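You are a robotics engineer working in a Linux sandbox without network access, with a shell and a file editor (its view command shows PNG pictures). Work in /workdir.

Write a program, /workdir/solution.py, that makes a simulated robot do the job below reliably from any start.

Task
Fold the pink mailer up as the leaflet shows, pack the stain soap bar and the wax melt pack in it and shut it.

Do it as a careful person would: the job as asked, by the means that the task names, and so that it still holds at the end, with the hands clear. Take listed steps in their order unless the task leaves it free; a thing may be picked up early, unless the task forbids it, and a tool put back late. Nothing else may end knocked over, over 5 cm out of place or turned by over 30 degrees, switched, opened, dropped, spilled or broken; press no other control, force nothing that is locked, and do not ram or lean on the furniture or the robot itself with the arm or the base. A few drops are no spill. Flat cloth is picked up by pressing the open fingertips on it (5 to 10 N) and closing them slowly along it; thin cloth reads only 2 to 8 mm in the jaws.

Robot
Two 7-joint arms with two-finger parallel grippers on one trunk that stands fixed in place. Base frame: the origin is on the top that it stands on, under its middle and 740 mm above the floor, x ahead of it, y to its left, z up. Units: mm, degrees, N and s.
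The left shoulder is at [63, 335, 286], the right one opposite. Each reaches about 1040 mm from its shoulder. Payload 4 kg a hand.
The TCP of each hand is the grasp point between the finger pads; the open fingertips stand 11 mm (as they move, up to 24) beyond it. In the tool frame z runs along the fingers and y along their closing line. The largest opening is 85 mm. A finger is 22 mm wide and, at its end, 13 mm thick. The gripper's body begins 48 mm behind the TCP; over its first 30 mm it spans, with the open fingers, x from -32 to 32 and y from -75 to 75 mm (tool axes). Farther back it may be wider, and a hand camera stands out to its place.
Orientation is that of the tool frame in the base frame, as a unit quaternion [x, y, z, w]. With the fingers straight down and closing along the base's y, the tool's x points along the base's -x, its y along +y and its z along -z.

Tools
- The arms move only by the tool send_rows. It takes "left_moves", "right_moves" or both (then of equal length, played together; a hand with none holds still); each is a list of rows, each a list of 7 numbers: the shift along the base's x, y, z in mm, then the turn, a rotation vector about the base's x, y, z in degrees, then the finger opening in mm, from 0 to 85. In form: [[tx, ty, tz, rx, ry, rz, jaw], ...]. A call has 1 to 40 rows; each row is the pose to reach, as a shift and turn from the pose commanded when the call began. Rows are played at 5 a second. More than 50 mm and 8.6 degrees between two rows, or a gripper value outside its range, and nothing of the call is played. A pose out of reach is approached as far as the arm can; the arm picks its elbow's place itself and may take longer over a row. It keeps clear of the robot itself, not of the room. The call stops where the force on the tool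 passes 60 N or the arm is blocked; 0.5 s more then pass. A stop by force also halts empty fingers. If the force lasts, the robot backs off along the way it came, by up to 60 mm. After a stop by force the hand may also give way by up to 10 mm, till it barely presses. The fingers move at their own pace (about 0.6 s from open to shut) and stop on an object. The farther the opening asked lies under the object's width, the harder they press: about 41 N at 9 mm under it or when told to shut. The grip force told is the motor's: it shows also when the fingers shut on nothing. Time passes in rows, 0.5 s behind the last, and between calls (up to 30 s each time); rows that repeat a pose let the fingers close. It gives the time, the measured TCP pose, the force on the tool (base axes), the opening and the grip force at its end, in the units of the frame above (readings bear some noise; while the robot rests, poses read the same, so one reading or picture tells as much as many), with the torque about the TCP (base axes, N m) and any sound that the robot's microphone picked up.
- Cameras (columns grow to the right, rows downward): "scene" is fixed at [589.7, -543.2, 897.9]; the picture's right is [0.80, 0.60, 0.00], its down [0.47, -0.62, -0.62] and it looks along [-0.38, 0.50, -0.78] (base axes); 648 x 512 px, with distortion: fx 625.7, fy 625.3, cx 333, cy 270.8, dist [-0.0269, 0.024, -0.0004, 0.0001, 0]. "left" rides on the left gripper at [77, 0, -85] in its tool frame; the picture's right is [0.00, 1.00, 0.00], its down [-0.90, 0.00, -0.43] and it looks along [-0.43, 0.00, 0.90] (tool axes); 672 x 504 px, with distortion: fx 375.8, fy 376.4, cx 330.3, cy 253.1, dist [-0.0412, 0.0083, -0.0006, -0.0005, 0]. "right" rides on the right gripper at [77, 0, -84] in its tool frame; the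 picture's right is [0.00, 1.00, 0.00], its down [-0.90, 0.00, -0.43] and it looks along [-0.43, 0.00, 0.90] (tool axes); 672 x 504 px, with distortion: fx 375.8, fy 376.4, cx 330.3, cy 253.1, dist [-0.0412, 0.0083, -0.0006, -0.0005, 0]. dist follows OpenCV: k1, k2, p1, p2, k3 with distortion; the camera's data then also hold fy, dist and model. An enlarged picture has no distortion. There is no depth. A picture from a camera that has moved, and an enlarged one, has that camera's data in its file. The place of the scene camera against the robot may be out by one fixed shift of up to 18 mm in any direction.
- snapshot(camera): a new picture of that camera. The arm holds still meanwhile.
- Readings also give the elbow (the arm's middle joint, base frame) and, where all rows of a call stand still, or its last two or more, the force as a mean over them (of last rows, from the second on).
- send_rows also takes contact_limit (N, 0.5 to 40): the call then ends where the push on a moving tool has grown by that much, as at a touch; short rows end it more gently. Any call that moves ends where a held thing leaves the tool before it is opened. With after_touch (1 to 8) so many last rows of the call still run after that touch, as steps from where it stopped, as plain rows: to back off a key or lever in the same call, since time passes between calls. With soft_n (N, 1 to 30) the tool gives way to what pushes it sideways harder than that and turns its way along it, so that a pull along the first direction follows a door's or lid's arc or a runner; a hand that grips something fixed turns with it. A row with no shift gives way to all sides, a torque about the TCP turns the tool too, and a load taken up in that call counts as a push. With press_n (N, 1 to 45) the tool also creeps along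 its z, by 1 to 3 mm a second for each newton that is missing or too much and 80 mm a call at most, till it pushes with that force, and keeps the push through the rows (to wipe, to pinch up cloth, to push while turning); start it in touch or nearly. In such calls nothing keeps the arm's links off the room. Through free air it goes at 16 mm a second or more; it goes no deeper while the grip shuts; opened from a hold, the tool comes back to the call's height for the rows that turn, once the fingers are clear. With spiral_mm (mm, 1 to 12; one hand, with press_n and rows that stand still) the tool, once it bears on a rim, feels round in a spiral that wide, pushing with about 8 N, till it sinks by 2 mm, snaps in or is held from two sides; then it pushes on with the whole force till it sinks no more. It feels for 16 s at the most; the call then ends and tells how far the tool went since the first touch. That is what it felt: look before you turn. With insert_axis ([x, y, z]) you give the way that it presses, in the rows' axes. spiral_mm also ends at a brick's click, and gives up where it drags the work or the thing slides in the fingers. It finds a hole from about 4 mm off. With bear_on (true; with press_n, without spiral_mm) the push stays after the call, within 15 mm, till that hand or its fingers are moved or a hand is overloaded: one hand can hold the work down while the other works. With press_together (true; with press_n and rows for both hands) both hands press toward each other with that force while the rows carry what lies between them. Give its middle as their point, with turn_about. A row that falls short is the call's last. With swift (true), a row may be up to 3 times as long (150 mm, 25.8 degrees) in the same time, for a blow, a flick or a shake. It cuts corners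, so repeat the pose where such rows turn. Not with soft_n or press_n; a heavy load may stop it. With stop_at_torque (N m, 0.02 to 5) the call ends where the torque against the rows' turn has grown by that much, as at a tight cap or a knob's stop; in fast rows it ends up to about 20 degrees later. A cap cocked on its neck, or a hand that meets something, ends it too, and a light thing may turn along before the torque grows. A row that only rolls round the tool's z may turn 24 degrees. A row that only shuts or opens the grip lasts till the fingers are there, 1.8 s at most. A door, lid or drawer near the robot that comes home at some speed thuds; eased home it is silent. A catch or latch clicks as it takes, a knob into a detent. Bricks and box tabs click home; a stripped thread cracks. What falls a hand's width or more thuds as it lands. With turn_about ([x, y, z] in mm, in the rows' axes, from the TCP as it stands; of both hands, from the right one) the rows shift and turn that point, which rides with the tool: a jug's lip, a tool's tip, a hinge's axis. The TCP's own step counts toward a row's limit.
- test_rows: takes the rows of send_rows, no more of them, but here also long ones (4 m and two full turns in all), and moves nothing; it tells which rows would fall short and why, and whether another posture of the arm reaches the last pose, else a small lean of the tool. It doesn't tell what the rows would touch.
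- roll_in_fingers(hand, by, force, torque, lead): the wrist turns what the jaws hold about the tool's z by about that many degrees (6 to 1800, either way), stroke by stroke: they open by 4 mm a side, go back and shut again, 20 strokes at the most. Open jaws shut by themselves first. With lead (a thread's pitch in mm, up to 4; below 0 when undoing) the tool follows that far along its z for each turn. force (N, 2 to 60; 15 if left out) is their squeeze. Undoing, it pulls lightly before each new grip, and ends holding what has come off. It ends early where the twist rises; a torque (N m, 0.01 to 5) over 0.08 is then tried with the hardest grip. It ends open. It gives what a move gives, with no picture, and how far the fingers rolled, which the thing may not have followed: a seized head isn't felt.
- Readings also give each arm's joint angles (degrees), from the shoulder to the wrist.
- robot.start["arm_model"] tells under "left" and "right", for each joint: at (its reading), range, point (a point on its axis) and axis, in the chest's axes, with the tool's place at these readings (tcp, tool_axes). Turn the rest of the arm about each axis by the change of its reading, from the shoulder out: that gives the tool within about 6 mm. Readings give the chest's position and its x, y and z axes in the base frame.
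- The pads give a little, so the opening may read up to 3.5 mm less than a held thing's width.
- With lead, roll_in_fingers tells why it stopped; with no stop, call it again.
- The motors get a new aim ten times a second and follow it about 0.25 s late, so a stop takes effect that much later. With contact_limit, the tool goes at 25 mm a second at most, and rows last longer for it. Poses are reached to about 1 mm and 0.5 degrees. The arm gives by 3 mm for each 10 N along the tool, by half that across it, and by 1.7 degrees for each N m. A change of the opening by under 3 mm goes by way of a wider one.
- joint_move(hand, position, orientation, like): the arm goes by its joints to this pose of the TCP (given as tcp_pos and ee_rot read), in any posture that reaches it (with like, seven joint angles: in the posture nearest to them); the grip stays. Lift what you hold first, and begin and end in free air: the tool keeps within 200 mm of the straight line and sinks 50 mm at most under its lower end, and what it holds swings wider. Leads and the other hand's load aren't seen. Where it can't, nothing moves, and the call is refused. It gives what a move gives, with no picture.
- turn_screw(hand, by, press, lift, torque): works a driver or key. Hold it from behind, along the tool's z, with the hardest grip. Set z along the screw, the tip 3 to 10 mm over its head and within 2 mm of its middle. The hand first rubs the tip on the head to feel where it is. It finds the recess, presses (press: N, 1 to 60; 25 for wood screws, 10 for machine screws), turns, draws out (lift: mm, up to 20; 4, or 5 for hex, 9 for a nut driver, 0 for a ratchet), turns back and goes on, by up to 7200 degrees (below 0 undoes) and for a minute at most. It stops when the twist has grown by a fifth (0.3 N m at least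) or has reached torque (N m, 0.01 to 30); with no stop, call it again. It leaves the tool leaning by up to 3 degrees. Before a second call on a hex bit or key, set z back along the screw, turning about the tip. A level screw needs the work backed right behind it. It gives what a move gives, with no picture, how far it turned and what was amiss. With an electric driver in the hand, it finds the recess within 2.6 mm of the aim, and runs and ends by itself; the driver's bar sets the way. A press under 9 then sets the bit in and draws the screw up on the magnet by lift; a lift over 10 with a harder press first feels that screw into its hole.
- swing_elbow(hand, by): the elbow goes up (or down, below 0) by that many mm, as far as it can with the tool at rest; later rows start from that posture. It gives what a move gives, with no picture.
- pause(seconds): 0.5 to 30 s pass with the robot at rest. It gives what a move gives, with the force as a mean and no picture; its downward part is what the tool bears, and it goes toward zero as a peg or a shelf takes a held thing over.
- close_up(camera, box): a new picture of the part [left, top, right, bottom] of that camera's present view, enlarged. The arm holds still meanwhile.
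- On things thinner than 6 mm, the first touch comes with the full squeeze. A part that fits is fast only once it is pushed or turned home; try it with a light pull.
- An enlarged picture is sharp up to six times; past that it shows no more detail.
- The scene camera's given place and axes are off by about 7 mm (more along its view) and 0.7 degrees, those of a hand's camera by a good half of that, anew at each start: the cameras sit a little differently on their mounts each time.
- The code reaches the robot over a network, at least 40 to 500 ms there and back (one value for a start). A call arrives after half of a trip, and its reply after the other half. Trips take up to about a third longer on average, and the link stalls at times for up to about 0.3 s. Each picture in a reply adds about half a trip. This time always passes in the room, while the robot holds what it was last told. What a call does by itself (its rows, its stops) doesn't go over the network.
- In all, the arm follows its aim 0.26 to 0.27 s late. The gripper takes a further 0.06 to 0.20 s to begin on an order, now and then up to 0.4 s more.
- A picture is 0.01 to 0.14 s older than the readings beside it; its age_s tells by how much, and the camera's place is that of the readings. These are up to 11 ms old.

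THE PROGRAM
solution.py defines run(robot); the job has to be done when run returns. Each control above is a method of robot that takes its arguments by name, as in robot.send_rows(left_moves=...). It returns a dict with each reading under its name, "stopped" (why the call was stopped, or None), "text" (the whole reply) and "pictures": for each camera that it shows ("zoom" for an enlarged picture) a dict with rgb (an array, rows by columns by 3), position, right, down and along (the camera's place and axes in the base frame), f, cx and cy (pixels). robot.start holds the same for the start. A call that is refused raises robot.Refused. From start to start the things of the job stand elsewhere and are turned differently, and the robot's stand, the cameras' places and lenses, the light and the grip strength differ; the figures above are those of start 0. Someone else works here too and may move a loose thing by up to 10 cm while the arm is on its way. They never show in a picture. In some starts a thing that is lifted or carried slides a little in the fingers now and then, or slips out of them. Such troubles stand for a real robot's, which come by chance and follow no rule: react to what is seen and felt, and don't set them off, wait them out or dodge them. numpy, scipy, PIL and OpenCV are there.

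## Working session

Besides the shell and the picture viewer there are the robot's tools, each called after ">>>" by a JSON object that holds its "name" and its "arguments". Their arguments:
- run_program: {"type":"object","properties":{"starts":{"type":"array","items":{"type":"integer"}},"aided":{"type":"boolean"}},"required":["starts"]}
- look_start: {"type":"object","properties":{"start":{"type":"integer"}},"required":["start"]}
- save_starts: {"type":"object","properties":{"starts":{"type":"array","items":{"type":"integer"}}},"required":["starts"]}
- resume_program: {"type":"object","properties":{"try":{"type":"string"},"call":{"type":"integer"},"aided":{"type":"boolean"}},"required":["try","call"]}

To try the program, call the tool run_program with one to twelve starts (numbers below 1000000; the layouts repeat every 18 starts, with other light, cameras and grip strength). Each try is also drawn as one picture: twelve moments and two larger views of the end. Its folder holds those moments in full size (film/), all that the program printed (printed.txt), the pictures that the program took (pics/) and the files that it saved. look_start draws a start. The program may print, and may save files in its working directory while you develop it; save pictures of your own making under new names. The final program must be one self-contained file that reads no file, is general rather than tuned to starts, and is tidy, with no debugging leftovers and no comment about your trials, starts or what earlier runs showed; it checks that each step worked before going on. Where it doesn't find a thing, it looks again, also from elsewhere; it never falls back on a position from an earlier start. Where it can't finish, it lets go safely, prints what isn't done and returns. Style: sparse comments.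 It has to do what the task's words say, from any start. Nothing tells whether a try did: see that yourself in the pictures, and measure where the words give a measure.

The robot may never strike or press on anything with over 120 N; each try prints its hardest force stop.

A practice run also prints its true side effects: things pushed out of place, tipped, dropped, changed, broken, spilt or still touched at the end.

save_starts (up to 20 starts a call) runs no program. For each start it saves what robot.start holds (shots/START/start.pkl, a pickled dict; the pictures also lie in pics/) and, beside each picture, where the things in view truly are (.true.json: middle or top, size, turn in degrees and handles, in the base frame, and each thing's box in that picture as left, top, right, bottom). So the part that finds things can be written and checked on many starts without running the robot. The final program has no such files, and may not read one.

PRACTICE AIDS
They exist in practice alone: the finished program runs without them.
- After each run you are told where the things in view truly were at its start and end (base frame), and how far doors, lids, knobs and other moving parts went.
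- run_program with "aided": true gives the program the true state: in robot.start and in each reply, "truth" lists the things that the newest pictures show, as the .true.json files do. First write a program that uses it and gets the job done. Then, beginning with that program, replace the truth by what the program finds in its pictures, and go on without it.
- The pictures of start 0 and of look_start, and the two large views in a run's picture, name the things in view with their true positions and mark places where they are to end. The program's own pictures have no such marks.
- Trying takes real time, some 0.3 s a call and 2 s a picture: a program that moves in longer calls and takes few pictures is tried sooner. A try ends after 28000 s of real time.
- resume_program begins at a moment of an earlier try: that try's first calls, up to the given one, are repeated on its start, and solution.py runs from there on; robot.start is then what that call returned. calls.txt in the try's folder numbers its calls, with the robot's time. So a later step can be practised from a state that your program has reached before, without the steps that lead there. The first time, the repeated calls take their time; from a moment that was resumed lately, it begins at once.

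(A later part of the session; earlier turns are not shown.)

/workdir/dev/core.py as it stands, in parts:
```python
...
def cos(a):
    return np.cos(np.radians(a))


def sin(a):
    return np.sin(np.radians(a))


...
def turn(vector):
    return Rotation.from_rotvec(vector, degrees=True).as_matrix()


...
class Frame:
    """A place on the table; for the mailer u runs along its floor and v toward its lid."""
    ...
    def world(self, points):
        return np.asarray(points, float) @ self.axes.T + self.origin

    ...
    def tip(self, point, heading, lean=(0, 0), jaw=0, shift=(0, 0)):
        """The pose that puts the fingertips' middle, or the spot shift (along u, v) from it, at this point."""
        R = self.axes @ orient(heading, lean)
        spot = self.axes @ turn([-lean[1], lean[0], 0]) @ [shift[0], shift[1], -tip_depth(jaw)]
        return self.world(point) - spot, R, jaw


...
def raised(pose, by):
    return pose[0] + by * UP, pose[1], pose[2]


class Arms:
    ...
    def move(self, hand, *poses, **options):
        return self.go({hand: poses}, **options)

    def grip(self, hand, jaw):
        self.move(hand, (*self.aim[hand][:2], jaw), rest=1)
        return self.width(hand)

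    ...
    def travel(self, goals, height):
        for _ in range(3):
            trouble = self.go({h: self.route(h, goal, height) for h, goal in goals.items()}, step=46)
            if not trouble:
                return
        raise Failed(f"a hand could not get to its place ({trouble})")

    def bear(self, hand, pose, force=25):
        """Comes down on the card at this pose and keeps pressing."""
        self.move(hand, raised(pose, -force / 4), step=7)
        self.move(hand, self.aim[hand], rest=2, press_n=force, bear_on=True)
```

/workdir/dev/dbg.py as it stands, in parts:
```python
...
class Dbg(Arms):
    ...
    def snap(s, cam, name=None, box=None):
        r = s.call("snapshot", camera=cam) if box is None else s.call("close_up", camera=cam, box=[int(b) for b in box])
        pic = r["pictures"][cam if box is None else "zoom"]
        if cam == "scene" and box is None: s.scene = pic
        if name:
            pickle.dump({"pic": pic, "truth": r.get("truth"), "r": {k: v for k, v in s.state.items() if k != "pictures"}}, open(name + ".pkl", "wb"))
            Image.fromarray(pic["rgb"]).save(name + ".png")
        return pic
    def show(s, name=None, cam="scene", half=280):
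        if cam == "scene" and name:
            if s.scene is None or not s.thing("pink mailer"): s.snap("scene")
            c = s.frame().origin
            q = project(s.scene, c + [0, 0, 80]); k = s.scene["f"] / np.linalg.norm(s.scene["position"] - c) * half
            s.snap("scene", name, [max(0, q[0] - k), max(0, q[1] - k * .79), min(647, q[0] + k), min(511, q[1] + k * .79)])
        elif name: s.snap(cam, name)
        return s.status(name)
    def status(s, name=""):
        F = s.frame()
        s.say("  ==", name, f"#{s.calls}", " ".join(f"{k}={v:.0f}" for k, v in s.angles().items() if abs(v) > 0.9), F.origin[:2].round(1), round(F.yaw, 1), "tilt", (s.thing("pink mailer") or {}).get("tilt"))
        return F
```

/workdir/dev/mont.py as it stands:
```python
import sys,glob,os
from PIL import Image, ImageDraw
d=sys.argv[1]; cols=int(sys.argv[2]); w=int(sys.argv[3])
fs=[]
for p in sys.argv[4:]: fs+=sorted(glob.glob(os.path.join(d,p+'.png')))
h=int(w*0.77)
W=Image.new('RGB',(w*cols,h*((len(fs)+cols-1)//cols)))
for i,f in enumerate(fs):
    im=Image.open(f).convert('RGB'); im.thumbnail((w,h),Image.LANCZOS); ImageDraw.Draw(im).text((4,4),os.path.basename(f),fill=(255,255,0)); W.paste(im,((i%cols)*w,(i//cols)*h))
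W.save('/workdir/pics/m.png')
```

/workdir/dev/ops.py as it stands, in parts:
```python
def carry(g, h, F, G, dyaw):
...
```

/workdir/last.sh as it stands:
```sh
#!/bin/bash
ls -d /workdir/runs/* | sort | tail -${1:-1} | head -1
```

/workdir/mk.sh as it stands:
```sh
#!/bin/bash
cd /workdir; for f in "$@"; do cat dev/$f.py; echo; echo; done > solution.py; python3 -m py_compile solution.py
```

```bash
cd /workdir && d=$(./last.sh) && grep -v '^right_\|^chest\|elbow\|joint an' $d/log.txt; cut -c1-100 runs/018_start10/calls.txt | tail -24; python3 dev/mont.py $d 2 600 'a?'
```

```text
  ==  #1 F=89 B=9 L=-3 [322.    3.2] 90.0 tilt 0
#2 t75 r tip[-403,-99,201] e[0.2,-0.9,0.6] F[-0.6,0.2,0.3] w0.0 q[0,13,13,108,-4,59,16] F=89 B=9 L=-3
  == a0 #3 F=89 B=9 L=-3 [322.    3.2] 90.0 tilt 0
#4 t78 l tip[27,-60,26] e[0.1,-0.5,0.2] F[0.7,-1.4,2.0] w2.7 q[70,40,42,116,-43,40,-131] B=16
  == a1 #5 F=89 B=16 L=-2 [329.6   0.8] 129.9 tilt 0
clock: 82.4
left_tcp_pos: [358.3, 60.4, 49.9]
left_ee_rot: [0.424, 0.906, -0.004, 0.001]
left_wrist_force: [0.5, -0.4, 1.1]
left_mean force: [-0.3, 0.16, 1.25]
left_wrist_torque: [-0.1, 0.06, -0.06]
left_grip_width: 2.7
left_grasp_force: 5.9
#7 t85 l tip[27,-30,276] e[0.1,-1.1,0.3] F[-0.0,-0.8,0.0] w2.7 q[85,19,59,93,-17,77,-153] F=32 B=26
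  == a2 #8 F=32 B=26 [353.   20.6] 129.8 tilt 59
clock: 89.6
left_tcp_pos: [359.0, 61.0, 299.4]
left_ee_rot: [0.424, 0.906, 0.0, -0.001]
left_wrist_force: [-0.1, 0.1, -0.2]
left_mean force: [0.02, -0.02, -0.64]
left_wrist_torque: [0.03, -0.01, -0.01]
left_grip_width: 2.7
left_grasp_force: 4.9
#10 t92 l tip[28,-60,26] e[-0.3,-0.7,0.1] F[0.5,-0.3,0.5] w2.7 q[70,40,41,115,-42,40,-132] F=89 B=22 L=-0
  == a3 #11 F=89 B=22 [330.8   0.6] 129.9 tilt 0
11 32.0 s send_rows
12 34.1 s send_rows
13 34.2 s close_up
14 34.6 s snapshot
15 36.3 s send_rows
16 38.9 s send_rows
17 46.2 s send_rows
18 47.6 s send_rows
19 49.0 s send_rows
20 49.2 s close_up
21 52.1 s send_rows
22 54.1 s send_rows
23 55.5 s send_rows
24 55.7 s close_up
25 58.5 s send_rows
26 59.7 s send_rows
27 60.0 s close_up
28 68.5 s send_rows
29 71.1 s send_rows
30 71.3 s close_up
31 73.1 s send_rows
32 75.0 s send_rows
33 76.4 s send_rows
34 76.7 s close_up
```

View /workdir/pics/m.png

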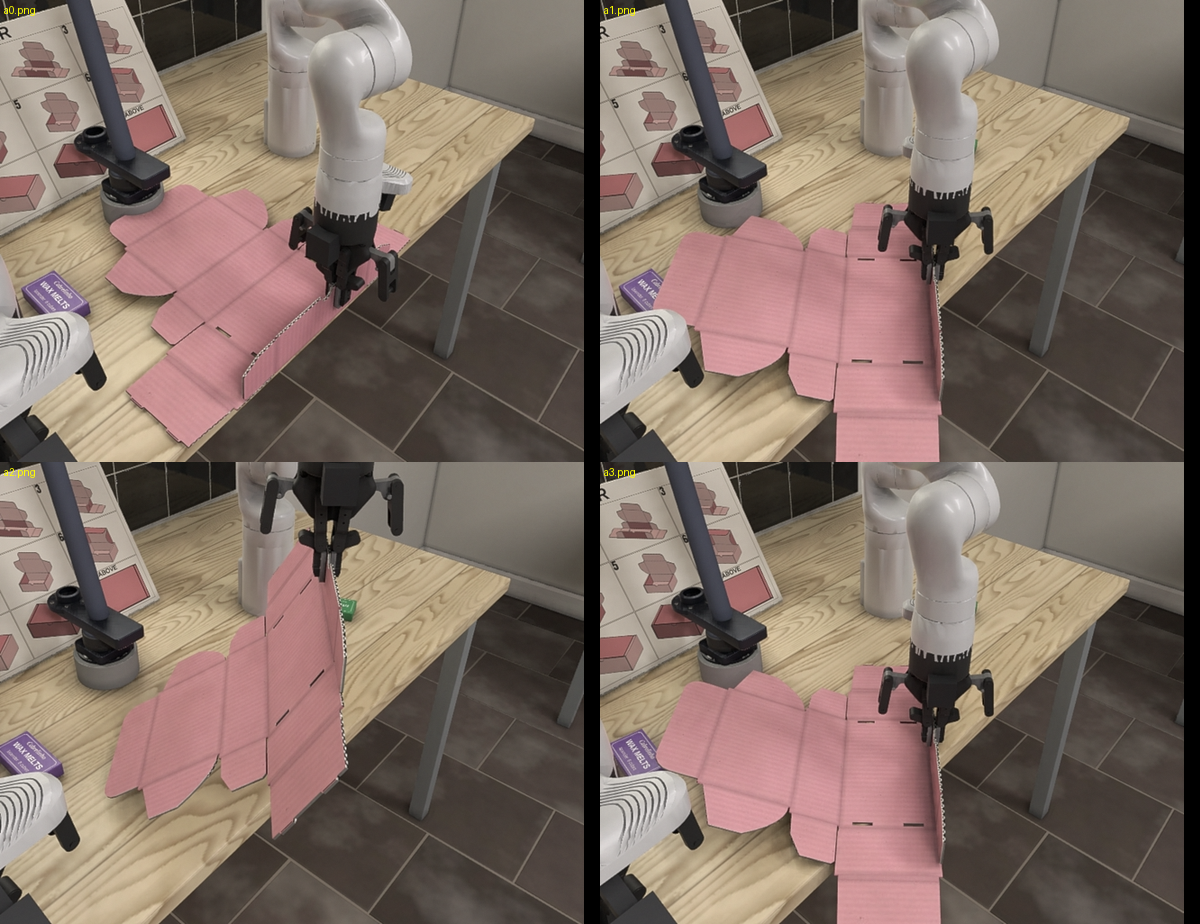

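```bash
cd /workdir
cat > dev/e12.py <<'E'
def run(robot):
    g = Dbg(robot); g.snap("scene")
    F = g.status()
    g.move("left", raised(g.aim["left"], 4.5))
    G = Frame(375, 50, 90)
    carry(g, "left", F, G, G.yaw - F.yaw)
    F = g.status()
    hold = F.tip([-55, 95, 3], 90, (-12, 22))
    g.travel({"right": raised(hold, 12)}, 120)
    g.bear("right", hold, 22)
    p, R, jaw = g.aim["left"]
    crease = F.world([30, -59, 1.5]); arm = p - crease
    def at(a, r=118):
        T = turn(F.axes[:, 0] * -np.interp(a, [95, 150], [0, 32]))
        return F.world([30, 59 - r * cos(a), 1.5 + r * sin(a)]) + T @ arm, T @ R, jaw
    g.move("left", *[at(a) for a in range(8, 81, 8)], at(87, 116), at(93, 113))
    g.show("a0")
    g.move("right", (hold[0] - 40 * hold[1][:, 2], hold[1], 0))
    g.travel({"right": F.tip([-260, 60, 140], 120)}, 60)
    g.move("left", *[at(a, 113) for a in range(100, 121, 5)])
    g.move("left", *[at(a, 113) for a in range(125, 141, 5)])
    g.show("a1")
    g.move("left", *[at(a, 113) for a in range(145, 151, 5)])
    g.show("a2")
    g.move("left", *[at(a, 113) for a in range(142, 93, -8)], at(86, 116), at(78))
    g.show("a3")
    g.move("left", *[at(a) for a in range(72, -1, -8)])
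    F = g.show("a4")
    G = Frame(265, 0, 90)
    carry(g, "left", F, G, G.yaw - F.yaw)
    g.grip("left", 85)
    g.move("left", raised(g.aim["left"], 60))
    g.show("a5")
E
./mk.sh core dbg ops e12
```

```text
(no output)
```

>>> {"name": "resume_program", "arguments": {"try": "016_start10", "call": 13, "aided": true}}

```text
start 10: the program ran to its end; ended at 84 s after 24 calls; force stops 0; side effects: none; picture: runs/020_start10/film.png
truly, at the start (base frame, mm): pink mailer middle [214.0, 93.0, 2.0], turned 112.0 degrees; stain soap bar middle [166.0, 394.0, 10.0], turned -157.0 degrees; pink mailer inside top [210.0, 92.0, 3.0], turned 112.0 degrees; wax melt pack middle [89.0, -202.0, 10.0], turned -3.0 degrees; pink mailer left front ear middle [343.0, 15.0, 2.0], turned to -0.0 degrees (shut 90.0, open 0.0); pink mailer front wall middle [298.0, 128.0, 2.0], turned to 0.0 degrees (shut 90.0, open 0.0); pink mailer left outer wall middle [264.0, -27.0, 2.0], turned to -0.0 degrees (shut 90.0, open 0.0); pink mailer left wall top middle [277.0, -59.0, 2.0], turned to 0.0 degrees (shut 90.0, open 0.0); pink mailer left inner wall middle [290.0, -91.0, 2.0], turned to 0.0 degrees (shut 90.0, open 0.0); pink mailer left back ear middle [178.0, -53.0, 2.0], turned to 0.0 degrees (shut 90.0, open 0.0); pink mailer right front ear middle [250.0, 239.0, 2.0], turned to -0.0 degrees (shut 90.0, open 0.0); pink mailer back wall middle [130.0, 59.0, 2.0], turned to -0.0 degrees (shut 90.0, open 0.0); pink mailer right outer wall middle [165.0, 213.0, 2.0], turned to -0.0 degrees (shut 90.0, open 0.0); pink mailer right wall top middle [151.0, 246.0, 2.0], turned to 0.0 degrees (shut 90.0, open 0.0); pink mailer left lid wing middle [90.0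, -77.0, 2.0], turned to 0.0 degrees (shut 90.0, open 0.0)
truly, at the end (base frame, mm): pink mailer middle [251.0, 0.0, 2.0], turned 90.0 degrees; stain soap bar middle [166.0, 394.0, 10.0], turned -157.0 degrees; pink mailer inside top [247.0, 0.0, 3.0], turned 90.0 degrees; wax melt pack middle [89.0, -202.0, 10.0], turned -3.0 degrees; pink mailer front wall middle [335.0, 0.0, 20.0], turned to 36.8 degrees (shut 90.0, open 0.0); pink mailer right front ear middle [334.0, 121.0, 20.0], turned to -0.0 degrees (shut 90.0, open 0.0); pink mailer left front ear middle [333.0, -121.0, 20.0], turned to 0.0 degrees (shut 90.0, open 0.0); pink mailer right outer wall middle [251.0, 130.0, 2.0], turned to 0.2 degrees (shut 90.0, open 0.0); pink mailer left inner wall middle [250.0, -199.0, 2.0], turned to -0.6 degrees (shut 90.0, open 0.0); pink mailer back wall middle [177.0, 1.0, 30.0], turned to 63.2 degrees (shut 90.0, open 0.0); pink mailer left wall top middle [250.0, -165.0, 2.0], turned to -0.6 degrees (shut 90.0, open 0.0); pink mailer left outer wall middle [250.0, -130.0, 2.0], turned to 0.6 degrees (shut 90.0, open 0.0); pink mailer lid middle [137.0, 1.0, 109.0], turned to 0.2 degrees (shut 90.0, open 0.0); pink mailer right wall top middle [251.0, 165.0, 2.0], turned to -0.0 degrees (shut 90.0, open 0.0); pink mailer right back ear middle [178.0, 122.0, 28.0], turned to -0.1 degrees (shut 90.0, open 0.0); pink mailer right lid wing middle [138.0, 111.0, 110.0], turned to 0.1 degrees (shut 90.0, open 0.0)
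truly, parts that move: pink mailer left front ear turns from 90 (shut) to 0 (open) degrees: -0 at the start, -0 to -0 on the way, 0 at the end; pink mailer front wall turns from 90 (shut) to 0 (open) degrees: 0 at the start, -26.2 to 88.8 on the way, 36.8 at the end; pink mailer left outer wall turns from 90 (shut) to 0 (open) degrees: -0 at the start, -1.4 to 0.7 on the way, 0.6 at the end; pink mailer left wall top turns from 90 (shut) to 0 (open) degrees: 0 at the start, -0.8 to 0 on the way, -0.6 at the end; pink mailer left inner wall turns from 90 (shut) to 0 (open) degrees: 0 at the start, -0.6 to 0 on the way, -0.6 at the end; pink mailer left back ear turns from 90 (shut) to 0 (open) degrees: 0 at the start, 0 to 0.6 on the way, 0 at the end; pink mailer right front ear turns from 90 (shut) to 0 (open) degrees: -0 at the start, -0 to -0 on the way, -0 at the end; pink mailer back wall turns from 90 (shut) to 0 (open) degrees: -0 at the start, -0 to 138.4 on the way, 63.2 at the end
```

```bash
cd /workdir && d=$(./last.sh) && cat $d/log.txt && python3 dev/mont.py $d 3 500 'a?'
```

```text
  ==  #1 F=89 [229.6  99.8] 113.0 tilt 0
#2 t36 l tip[30,-60,26] e[0.4,-1.9,-6.1] F[-0.1,1.1,2.4] w3.5 q[64,29,32,138,-43,23,-107] F=88
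#3 t39 l tip[29,-59,26] e[2.3,-2.0,-6.1] F[0.7,1.3,1.5] w3.4 q[54,42,31,105,-31,42,-96] 
  ==  #3 F=89 [378.  53.] 90.0 tilt 0
#4 t46 r tip[-56,96,16] e[-0.8,0.9,0.9] F[-1.1,0.6,-0.8] w0.0 q[57,37,-16,138,116,29,-3] 
#5 t48 r tip[-55,96,7] e[-0.3,1.0,9.0] F[-5.3,3.3,23.0] w0.0 q[56,39,-18,138,119,32,-6] 
#6 t49 r tip[-55,96,6] e[-0.3,0.9,9.0] F[-5.1,2.9,22.5] w0.0 q[56,39,-18,138,119,31,-6] 
#7 t52 l tip[19,22,142] e[3.5,-0.9,-3.0] F[3.0,0.4,5.3] w2.9 q[76,19,40,117,-16,49,-117] F=-0 B=92
  == a0 #8 B=92 L=1 [317.2  52.8] 45.0 tilt 92
#9 t54 r tip[-78,-10,31] e[0.1,-0.2,-8.1] F[0.8,0.6,-0.1] w0.0 q[58,33,-17,139,111,28,0] 
#11 t65 r tip[-182,-186,132] e[0.2,-0.9,-8.4] F[0.2,-0.1,-0.2] w0.0 q[28,10,3,128,0,42,-174] 
#12 t67 l tip[-1,41,124] e[0.8,-0.5,-4.5] F[-0.4,0.9,3.8] w3.1 q[107,14,49,133,4,30,-153] F=-10 B=115
#13 t68 l tip[3,44,97] e[0.3,-0.8,-4.7] F[-1.0,0.3,4.4] w2.8 q[136,29,66,141,-2,18,-163] F=-19 B=135
  == a1 #14 F=-19 B=135 [255.   55.3] 60.0 tilt 136
#15 t70 l tip[1,48,79] e[0.6,-0.8,-4.7] F[-1.1,1.0,8.7] w2.8 q[142,38,65,143,-8,15,-167] F=-26 L=10 B=138 ro=-2 rbe=-2
  == a2 #16 F=-26 L=10 B=138 ro=-2 rbe=-2 [245.5  55.3] 60.0 tilt 149
#17 t74 l tip[28,-6,140] e[1.8,-2.3,-7.6] F[-0.5,-0.0,0.3] w2.8 q[77,24,48,113,-23,53,-107] F=6 B=79
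  == a3 #18 F=6 B=79 [337.6  54.4] 88.7 tilt 84
#19 t77 l tip[28,-59,25] e[1.7,-1.7,-6.9] F[-0.5,-0.6,0.8] w3.3 q[57,43,37,105,-36,44,-91] F=80 ro=0 B=62 rbe=-0
  == a4 #20 F=80 B=62 [378.8  53.4] 90.3 tilt 9
#21 t80 l tip[28,-59,26] e[2.0,-2.4,-6.6] F[-0.9,-0.8,1.1] w2.8 q[74,39,36,115,-38,38,-102] L=0
#22 t82 l tip[28,-73,38] e[2.0,-1.9,-7.1] F[0.1,-0.0,0.4] w85.0 q[74,39,36,116,-38,38,-102] F=37
#23 t83 l tip[27,-73,99] e[1.3,-1.8,-6.2] F[-0.5,-0.6,0.1] w85.0 q[79,32,43,113,-30,46,-109] 
  == a5 #24 F=37 B=63 [250.8   0.4] 90.0 tilt 0
```

View /workdir/pics/m.png

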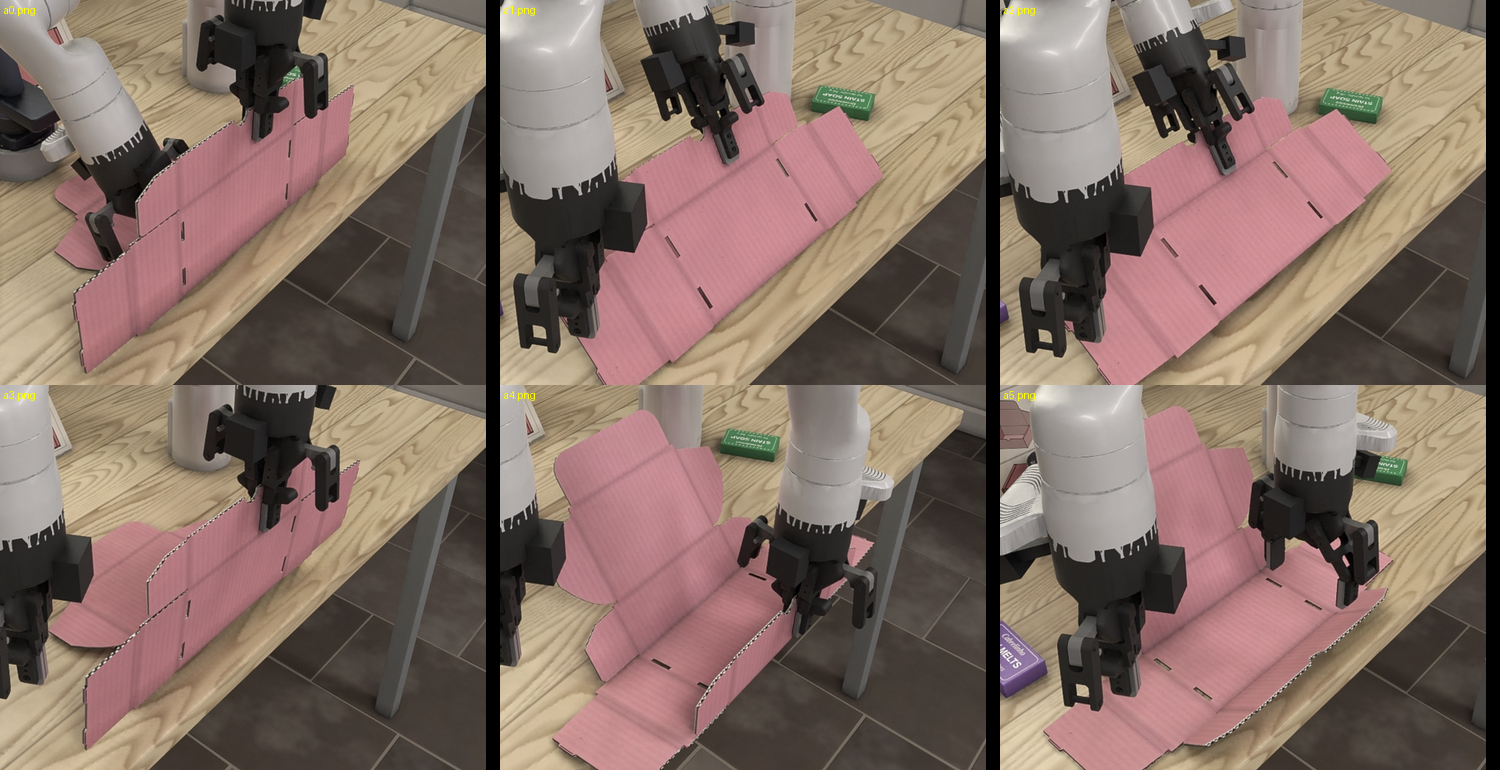

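```bash
cd /workdir; ls; ls dev; cat mk.sh last.sh; cat dev/core.py
```

```text
__pycache__
dev
last.sh
mk.sh
pics
runs
shots
solution.py
start0
base.py
core.py
dbg.py
e1.py
e10.py
e11.py
e12.py
e13.py
e2.py
e3.py
e4.py
e5.py
e6.py
e7.py
e8.py
e9.py
lib.py
maps.py
mont.py
ops.py
rect.py
sc10.py
#!/bin/bash
cd /workdir; for f in "$@"; do cat dev/$f.py; echo; echo; done > solution.py; python3 -m py_compile solution.py
#!/bin/bash
ls -d /workdir/runs/* | sort | tail -${1:-1} | head -1
import cv2
import numpy as np
from scipy.spatial.transform import Rotation

HANDS = ("left", "right")
OTHER = {"left": "right", "right": "left"}
SIGN = {"left": 1, "right": -1}
SHOULDER = {h: np.array([62.0, 332.0 * SIGN[h], 286.0]) for h in HANDS}
UPPER_ARM, FOREARM, HAND = 420.8, 314.4, 309.5
DOWN = np.diag([1.0, -1.0, -1.0])
UP = np.array([0.0, 0.0, 1.0])


class Failed(Exception):
    pass


def wrap(a):
    return (a + 180.0) % 360.0 - 180.0


def cos(a):
    return np.cos(np.radians(a))


def sin(a):
    return np.sin(np.radians(a))


def bearing(v):
    return np.degrees(np.arctan2(v[1], v[0]))


def turn(vector):
    return Rotation.from_rotvec(vector, degrees=True).as_matrix()


def turn_of(matrix):
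    return Rotation.from_matrix(matrix).as_rotvec(degrees=True)


def rotz(a):
    return turn([0, 0, a])


def tip_depth(jaw):
    """How far the fingertips stand beyond the TCP at this opening."""
    return 11 + 0.942 * (np.sqrt(57.15 ** 2 - (jaw / 2 - 5) ** 2) - 43.13)


def orient(heading, lean=(0, 0)):
    """A hand pointing down, its camera toward heading, its wrist leaning by lean (degrees along x and y)."""
    return turn([-lean[1], lean[0], 0]) @ rotz(heading) @ DOWN


def heading_and_lean(R):
    up = -R[:, 2]
    lean = up[:2] * np.degrees(np.arccos(np.clip(up[2], -1, 1))) / max(np.hypot(*up[:2]), 1e-9)
    return -bearing(orient(0, lean).T @ R[:, 0]), lean


def wrist(hand, p, R):
    return p - HAND * R[:, 2] - SHOULDER[hand]


def posture(hand, p, R):
    """The joint angles of this pose with the elbow straight up."""
    w = wrist(hand, p, R)
    d, azimuth = np.linalg.norm(w), bearing(w)

    def corner(a, b, c):
        return np.degrees(np.arccos(np.clip((a * a + b * b - c * c) / (2 * a * b), -1, 1)))

    q2 = 90 - bearing([np.hypot(*w[:2]), w[2]]) - corner(UPPER_ARM, d, FOREARM)
    q4 = 180 - corner(UPPER_ARM, FOREARM, d)
    q5, q6, q7 = Rotation.from_matrix((rotz(azimuth) @ turn([0, q2 + q4, 0])).T @ R).as_euler("ZYZ", degrees=True)
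    if abs(q5) > 90:
        q5, q6, q7 = wrap(q5 + 180), -q6, q7 + 180
    s = SIGN[hand]
    return np.array([-s * azimuth, q2, 0, q4, s * q5, q6, s * wrap(q7 + 180)])


class Frame:
    """A place on the table; for the mailer u runs along its floor and v toward its lid."""

    def __init__(self, x, y, yaw):
        self.origin, self.yaw, self.axes = np.array([x, y, 0.0]), yaw, rotz(yaw)

    def world(self, points):
        return np.asarray(points, float) @ self.axes.T + self.origin

    def local(self, points):
        return (np.asarray(points, float) - self.origin) @ self.axes

    def tip(self, point, heading, lean=(0, 0), jaw=0, shift=(0, 0)):
        """The pose that puts the fingertips' middle, or the spot shift (along u, v) from it, at this point."""
        R = self.axes @ orient(heading, lean)
        spot = self.axes @ turn([-lean[1], lean[0], 0]) @ [shift[0], shift[1], -tip_depth(jaw)]
        return self.world(point) - spot, R, jaw


TABLE = Frame(0, 0, 0)


def raised(pose, by):
    return pose[0] + by * UP, pose[1], pose[2]


class Arms:
    """Moves of the two hands through poses (position, rotation, opening)."""

    def __init__(self, robot):
        self.robot, self.state = robot, robot.start
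        self.aim = {h: (*self.pose(h), float(np.clip(round(self.width(h)), 0, 85))) for h in HANDS}

    def call(self, name, **args):
        reply = getattr(self.robot, name)(**args)
        if "left_tcp_pos" in reply:
            self.state = reply
        return reply

    def pose(self, hand):
        return np.array(self.state[hand + "_tcp_pos"], float), Rotation.from_quat(self.state[hand + "_ee_rot"]).as_matrix()

    def width(self, hand):
        return self.state[hand + "_grip_width"]

    def force(self, hand):
        return np.array(self.state.get(hand + "_mean force", self.state[hand + "_wrist_force"]), float)

    def rows(self, hand, poses, step):
        rows, (p0, R0, _) = [], self.aim[hand]
        for p1, R1, jaw in poses:
            twist = turn_of(R1 @ R0.T)
            n = int(np.ceil(max(np.linalg.norm(p1 - p0) / step, np.linalg.norm(twist) / 8.4, 1) - 1e-6))
            rows += [(p0 + (p1 - p0) * k / n, turn(twist * k / n) @ R0, jaw) for k in range(1, n + 1)]
            p0, R0 = p1, R1
        return rows

    def relative(self, hand, rows):
        p0, R0, _ = self.aim[hand]
        return [[*map(float, p - p0), *map(float, turn_of(R @ R0.T)), float(jaw)] for p, R, jaw in rows]

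    def go(self, paths, step=25.0, rest=0, **options):
        """Plays the paths (hand: poses); gives why they were cut short, or None."""
        rows = {h: self.rows(h, poses, step) for h, poses in paths.items()}
        count = max(map(len, rows.values())) + rest
        rows = {h: r + r[-1:] * (count - len(r)) for h, r in rows.items()}
        for first in range(0, count, 40):
            part = {h: r[first:first + 40] for h, r in rows.items()}
            reply = self.call("send_rows", **{h + "_moves": self.relative(h, r) for h, r in part.items()}, **options)
            trouble = reply["stopped"] or ("out of reach" if "out of reach" in reply["text"] else None)
            for h, r in part.items():
                self.aim[h] = (*self.pose(h), r[-1][2]) if trouble or "press_n" in options else r[-1]
            if trouble:
                return trouble
        return None

    def move(self, hand, *poses, **options):
        return self.go({hand: poses}, **options)

    def grip(self, hand, jaw):
        self.move(hand, (*self.aim[hand][:2], jaw), rest=1)
        return self.width(hand)

    def route(self, hand, goal, height):
        """Up to this height, across with the wrist rolling the way its range allows, and down."""
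        (p0, R0, jaw0), (p1, R1, jaw1) = self.aim[hand], goal
        (a0, lean0), (a1, lean1) = heading_and_lean(R0), heading_and_lean(R1)
        q = self.state[hand + "_joint angles"]
        expected = bearing(wrist(hand, p0, R0)) - SIGN[hand] * (q[6] + q[4] * cos(q[5]))
        a0 = expected + wrap(a0 - expected)
        outward = bearing(wrist(hand, p1, R1))
        a1 = outward + wrap(a1 - outward)
        top0, top1 = (p + max(0, height - p[2]) * UP for p in (p0, p1))
        n = int(np.ceil(max(np.linalg.norm(top1 - top0) / 45, (abs(a1 - a0) + np.linalg.norm(lean1 - lean0)) / 8.2, 1)))
        across = [(top0 + (top1 - top0) * t, orient(a0 + (a1 - a0) * t, lean0 + (lean1 - lean0) * t), jaw1)
                  for t in np.linspace(0, 1, n + 1)[1:]]
        return [(top0, R0, jaw0)] + across + [goal]

    def travel(self, goals, height):
        for _ in range(3):
            trouble = self.go({h: self.route(h, goal, height) for h, goal in goals.items()}, step=46)
            if not trouble:
                return
        raise Failed(f"a hand could not get to its place ({trouble})")

    def bear(self, hand, pose, force=25):
        """Comes down on the card at this pose and keeps pressing."""
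        self.move(hand, raised(pose, -force / 4), step=7)
        self.move(hand, self.aim[hand], rest=2, press_n=force, bear_on=True)
```

```bash
cd /workdir; cat dev/dbg.py dev/ops.py dev/e12.py; cat dev/e13.py; cat dev/mont.py; ls -d tries/* runs/* 2>/dev/null | tail -5; ./last.sh
```

```text
import pickle
from PIL import Image


def project(pic, P):
    d = np.asarray(P, float) - pic["position"]
    z = d @ pic["along"]; x = d @ pic["right"] / z; y = d @ pic["down"] / z
    k = pic.get("dist")
    if k is not None:
        r2 = x * x + y * y; g = 1 + k[0] * r2 + k[1] * r2 * r2 + k[4] * r2 ** 3
        x, y = x * g + 2 * k[2] * x * y + k[3] * (r2 + 2 * x * x), y * g + k[2] * (r2 + 2 * y * y) + 2 * k[3] * x * y
    return np.stack([pic["f"] * x + pic["cx"], pic.get("fy", pic["f"]) * y + pic["cy"]], -1)


SHORT = {"front wall": "F", "back wall": "B", "left front ear": "lfe", "right front ear": "rfe", "left back ear": "lbe", "right back ear": "rbe",
         "left outer wall": "lo", "right outer wall": "ro", "left wall top": "lt", "right wall top": "rt", "left inner wall": "li", "right inner wall": "ri",
         "left lid wing": "lw", "right lid wing": "rw", "lid": "L", "tuck flap": "T"}


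class Dbg(Arms):
    def __init__(s, robot):
        s.log = open("log.txt", "w"); s.calls = 0; s.truth = robot.start.get("truth"); s.scene = robot.start["pictures"].get("scene") if "pictures" in robot.start else None
        s.last = {}; s.F = None
        super().__init__(robot)
    def say(s, *a):
        print(*a, file=s.log); s.log.flush()
    def call(s, name, **kw):
        r = super().call(name, **kw)
        if name != "test_rows": s.calls += 1
        if "truth" in r: s.truth = r["truth"]
        s.reply = r
        return r
    def go(s, paths, **kw):
        t = super().go(paths, **kw); r = s.state
        F = s.frame() if s.truth else TABLE
        for h, p in paths.items():
            pos, R = s.pose(h); tip = F.local(pos + R[:, 2] * tip_depth(min(85, s.width(h))))
            s.say(f"#{s.calls} t{r['clock']:.0f} {h[0]} tip{tip.round().astype(int).tolist()} e{((pos - p[-1][0]) @ F.axes).round(1).tolist()} F{(s.force(h) @ F.axes).round(1).tolist()} w{r[h+'_grip_width']} q{[round(a) for a in r[h+'_joint angles']]}".replace(", ", ","), s.changes())
        extra = [l[:170] for l in r["text"].split("\n") if not l.startswith(("left_", "right_", "clock", "chest", "stops so far")) and "joints allow" not in l and l.strip()]
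        if extra: s.say("   ", extra)
        return t
    def angles(s):
        return {SHORT.get(t["name"][12:], t["name"][12:]): t["now"] for t in s.truth or [] if "now" in t}
    def changes(s):
        a = s.angles(); c = {k: v for k, v in a.items() if abs(v - s.last.get(k, 0)) > 1.5}; s.last.update(c)
        return " ".join(f"{k}={v:.0f}" for k, v in c.items())
    def thing(s, name):
        return next((t for t in s.truth if t["name"] == name), None)
    def frame(s):
        t = {x["name"].replace("pink mailer ", ""): x for x in s.truth}
        if "pink mailer" not in t: return s.F or TABLE
        known = {"front wall": (0, -59), "back wall": (0, 59), "left outer wall": (-98, 0), "right outer wall": (98, 0)}
        c, yaw = np.array([*t["pink mailer"]["centre"][:2], 0.0]), t["pink mailer"]["yaw"]
        ax = [bearing(t[n]["axis"]) + d for n, d in (("back wall", 0), ("front wall", 180), ("left outer wall", -90), ("right outer wall", 90)) if n in t]
        if ax: yaw = yaw + 0.5 * np.mean(wrap(np.array(ax) - yaw))
        cs = [c] + [np.array([*t[n]["pivot"][:2], 0]) - rotz(yaw) @ np.array([*k, 0]) for n, k in known.items() if n in t]
        s.F = Frame(*np.mean(cs, 0)[:2], yaw)
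        return s.F
    def snap(s, cam, name=None, box=None):
        r = s.call("snapshot", camera=cam) if box is None else s.call("close_up", camera=cam, box=[int(b) for b in box])
        pic = r["pictures"][cam if box is None else "zoom"]
        if cam == "scene" and box is None: s.scene = pic
        if name:
            pickle.dump({"pic": pic, "truth": r.get("truth"), "r": {k: v for k, v in s.state.items() if k != "pictures"}}, open(name + ".pkl", "wb"))
            Image.fromarray(pic["rgb"]).save(name + ".png")
        return pic
    def show(s, name=None, cam="scene", half=280):
        if cam == "scene" and name:
            if s.scene is None or not s.thing("pink mailer"): s.snap("scene")
            c = s.frame().origin
            q = project(s.scene, c + [0, 0, 80]); k = s.scene["f"] / np.linalg.norm(s.scene["position"] - c) * half
            s.snap("scene", name, [max(0, q[0] - k), max(0, q[1] - k * .79), min(647, q[0] + k), min(511, q[1] + k * .79)])
        elif name: s.snap(cam, name)
        return s.status(name)
    def status(s, name=""):
        F = s.frame()
        s.say("  ==", name, f"#{s.calls}", " ".join(f"{k}={v:.0f}" for k, v in s.angles().items() if abs(v) > 0.9), F.origin[:2].round(1), round(F.yaw, 1), "tilt", (s.thing("pink mailer") or {}).get("tilt"))
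        return F
def carry(g, h, F, G, dyaw):
    p, R, jaw = g.aim[h]; pl, Rl = F.local(p), F.axes.T @ R
    n = int(np.ceil(max(abs(dyaw) / 5, np.linalg.norm(G.origin - F.origin) / 15)))
    path = []
    for t in np.linspace(0, 1, n + 1)[1:]:
        K = Frame(*(F.origin + (G.origin - F.origin) * t)[:2], F.yaw + dyaw * t)
        path.append((K.world(pl), K.axes @ Rl, jaw))
    g.move(h, *path, step=40)

def lift_edge(g, h, tip, length, overlap, angles, height):
    """tip(d, z): pose with the finger's front face d out from the crease"""
    g.travel({h: raised(tip(length + 8, 0), 14)}, height)
    g.move(h, tip(length + 8, -2), step=6)
    g.move(h, tip(length - overlap, -2), step=6)
    path = [tip(length - overlap, 3)]
    for th, over, below in angles:
        path.append(tip(length * cos(th) - over, length * sin(th) - below))
    g.move(h, *path, step=length / 6 + 2)
def run(robot):
    g = Dbg(robot); g.snap("scene")
    F = g.status()
    g.move("left", raised(g.aim["left"], 4.5))
    G = Frame(375, 50, 90)
    carry(g, "left", F, G, G.yaw - F.yaw)
    F = g.status()
    hold = F.tip([-55, 95, 3], 90, (-12, 22))
    g.travel({"right": raised(hold, 12)}, 120)
    g.bear("right", hold, 22)
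    p, R, jaw = g.aim["left"]
    crease = F.world([30, -59, 1.5]); arm = p - crease
    def at(a, r=118):
        T = turn(F.axes[:, 0] * -np.interp(a, [95, 150], [0, 32]))
        return F.world([30, 59 - r * cos(a), 1.5 + r * sin(a)]) + T @ arm, T @ R, jaw
    g.move("left", *[at(a) for a in range(8, 81, 8)], at(87, 116), at(93, 113))
    g.show("a0")
    g.move("right", (hold[0] - 40 * hold[1][:, 2], hold[1], 0))
    g.travel({"right": F.tip([-260, 60, 140], 120)}, 60)
    g.move("left", *[at(a, 113) for a in range(100, 121, 5)])
    g.move("left", *[at(a, 113) for a in range(125, 141, 5)])
    g.show("a1")
    g.move("left", *[at(a, 113) for a in range(145, 151, 5)])
    g.show("a2")
    g.move("left", *[at(a, 113) for a in range(142, 93, -8)], at(86, 116), at(78))
    g.show("a3")
    g.move("left", *[at(a) for a in range(72, -1, -8)])
    F = g.show("a4")
    G = Frame(265, 0, 90)
    carry(g, "left", F, G, G.yaw - F.yaw)
    g.grip("left", 85)
    g.move("left", raised(g.aim["left"], 60))
    g.show("a5")
def run(robot):
    g = Dbg(robot); g.snap("scene")
    F = g.status()
    g.travel({"right": TABLE.tip([420, -400, 200], 0)}, 150)
    g.show("a0", half=400)
    G = Frame(330, 0, 130)
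    carry(g, "left", F, G, G.yaw - F.yaw)
    F = g.show("a1", half=400)
    g.call("pause", seconds=3); g.say(g.reply["text"])
    g.move("left", raised(g.aim["left"], 250))
    g.show("a2", half=400)
    g.call("pause", seconds=3); g.say(g.reply["text"])
    g.move("left", raised(g.aim["left"], -250))
    g.show("a3", half=400)
import sys,glob,os
from PIL import Image, ImageDraw
d=sys.argv[1]; cols=int(sys.argv[2]); w=int(sys.argv[3])
fs=[]
for p in sys.argv[4:]: fs+=sorted(glob.glob(os.path.join(d,p+'.png')))
h=int(w*0.77)
W=Image.new('RGB',(w*cols,h*((len(fs)+cols-1)//cols)))
for i,f in enumerate(fs):
    im=Image.open(f).convert('RGB'); im.thumbnail((w,h),Image.LANCZOS); ImageDraw.Draw(im).text((4,4),os.path.basename(f),fill=(255,255,0)); W.paste(im,((i%cols)*w,(i//cols)*h))
W.save('/workdir/pics/m.png')
runs/016_start10
runs/017_start10
runs/018_start10
runs/019_start10
runs/020_start10
/workdir/runs/020_start10
```

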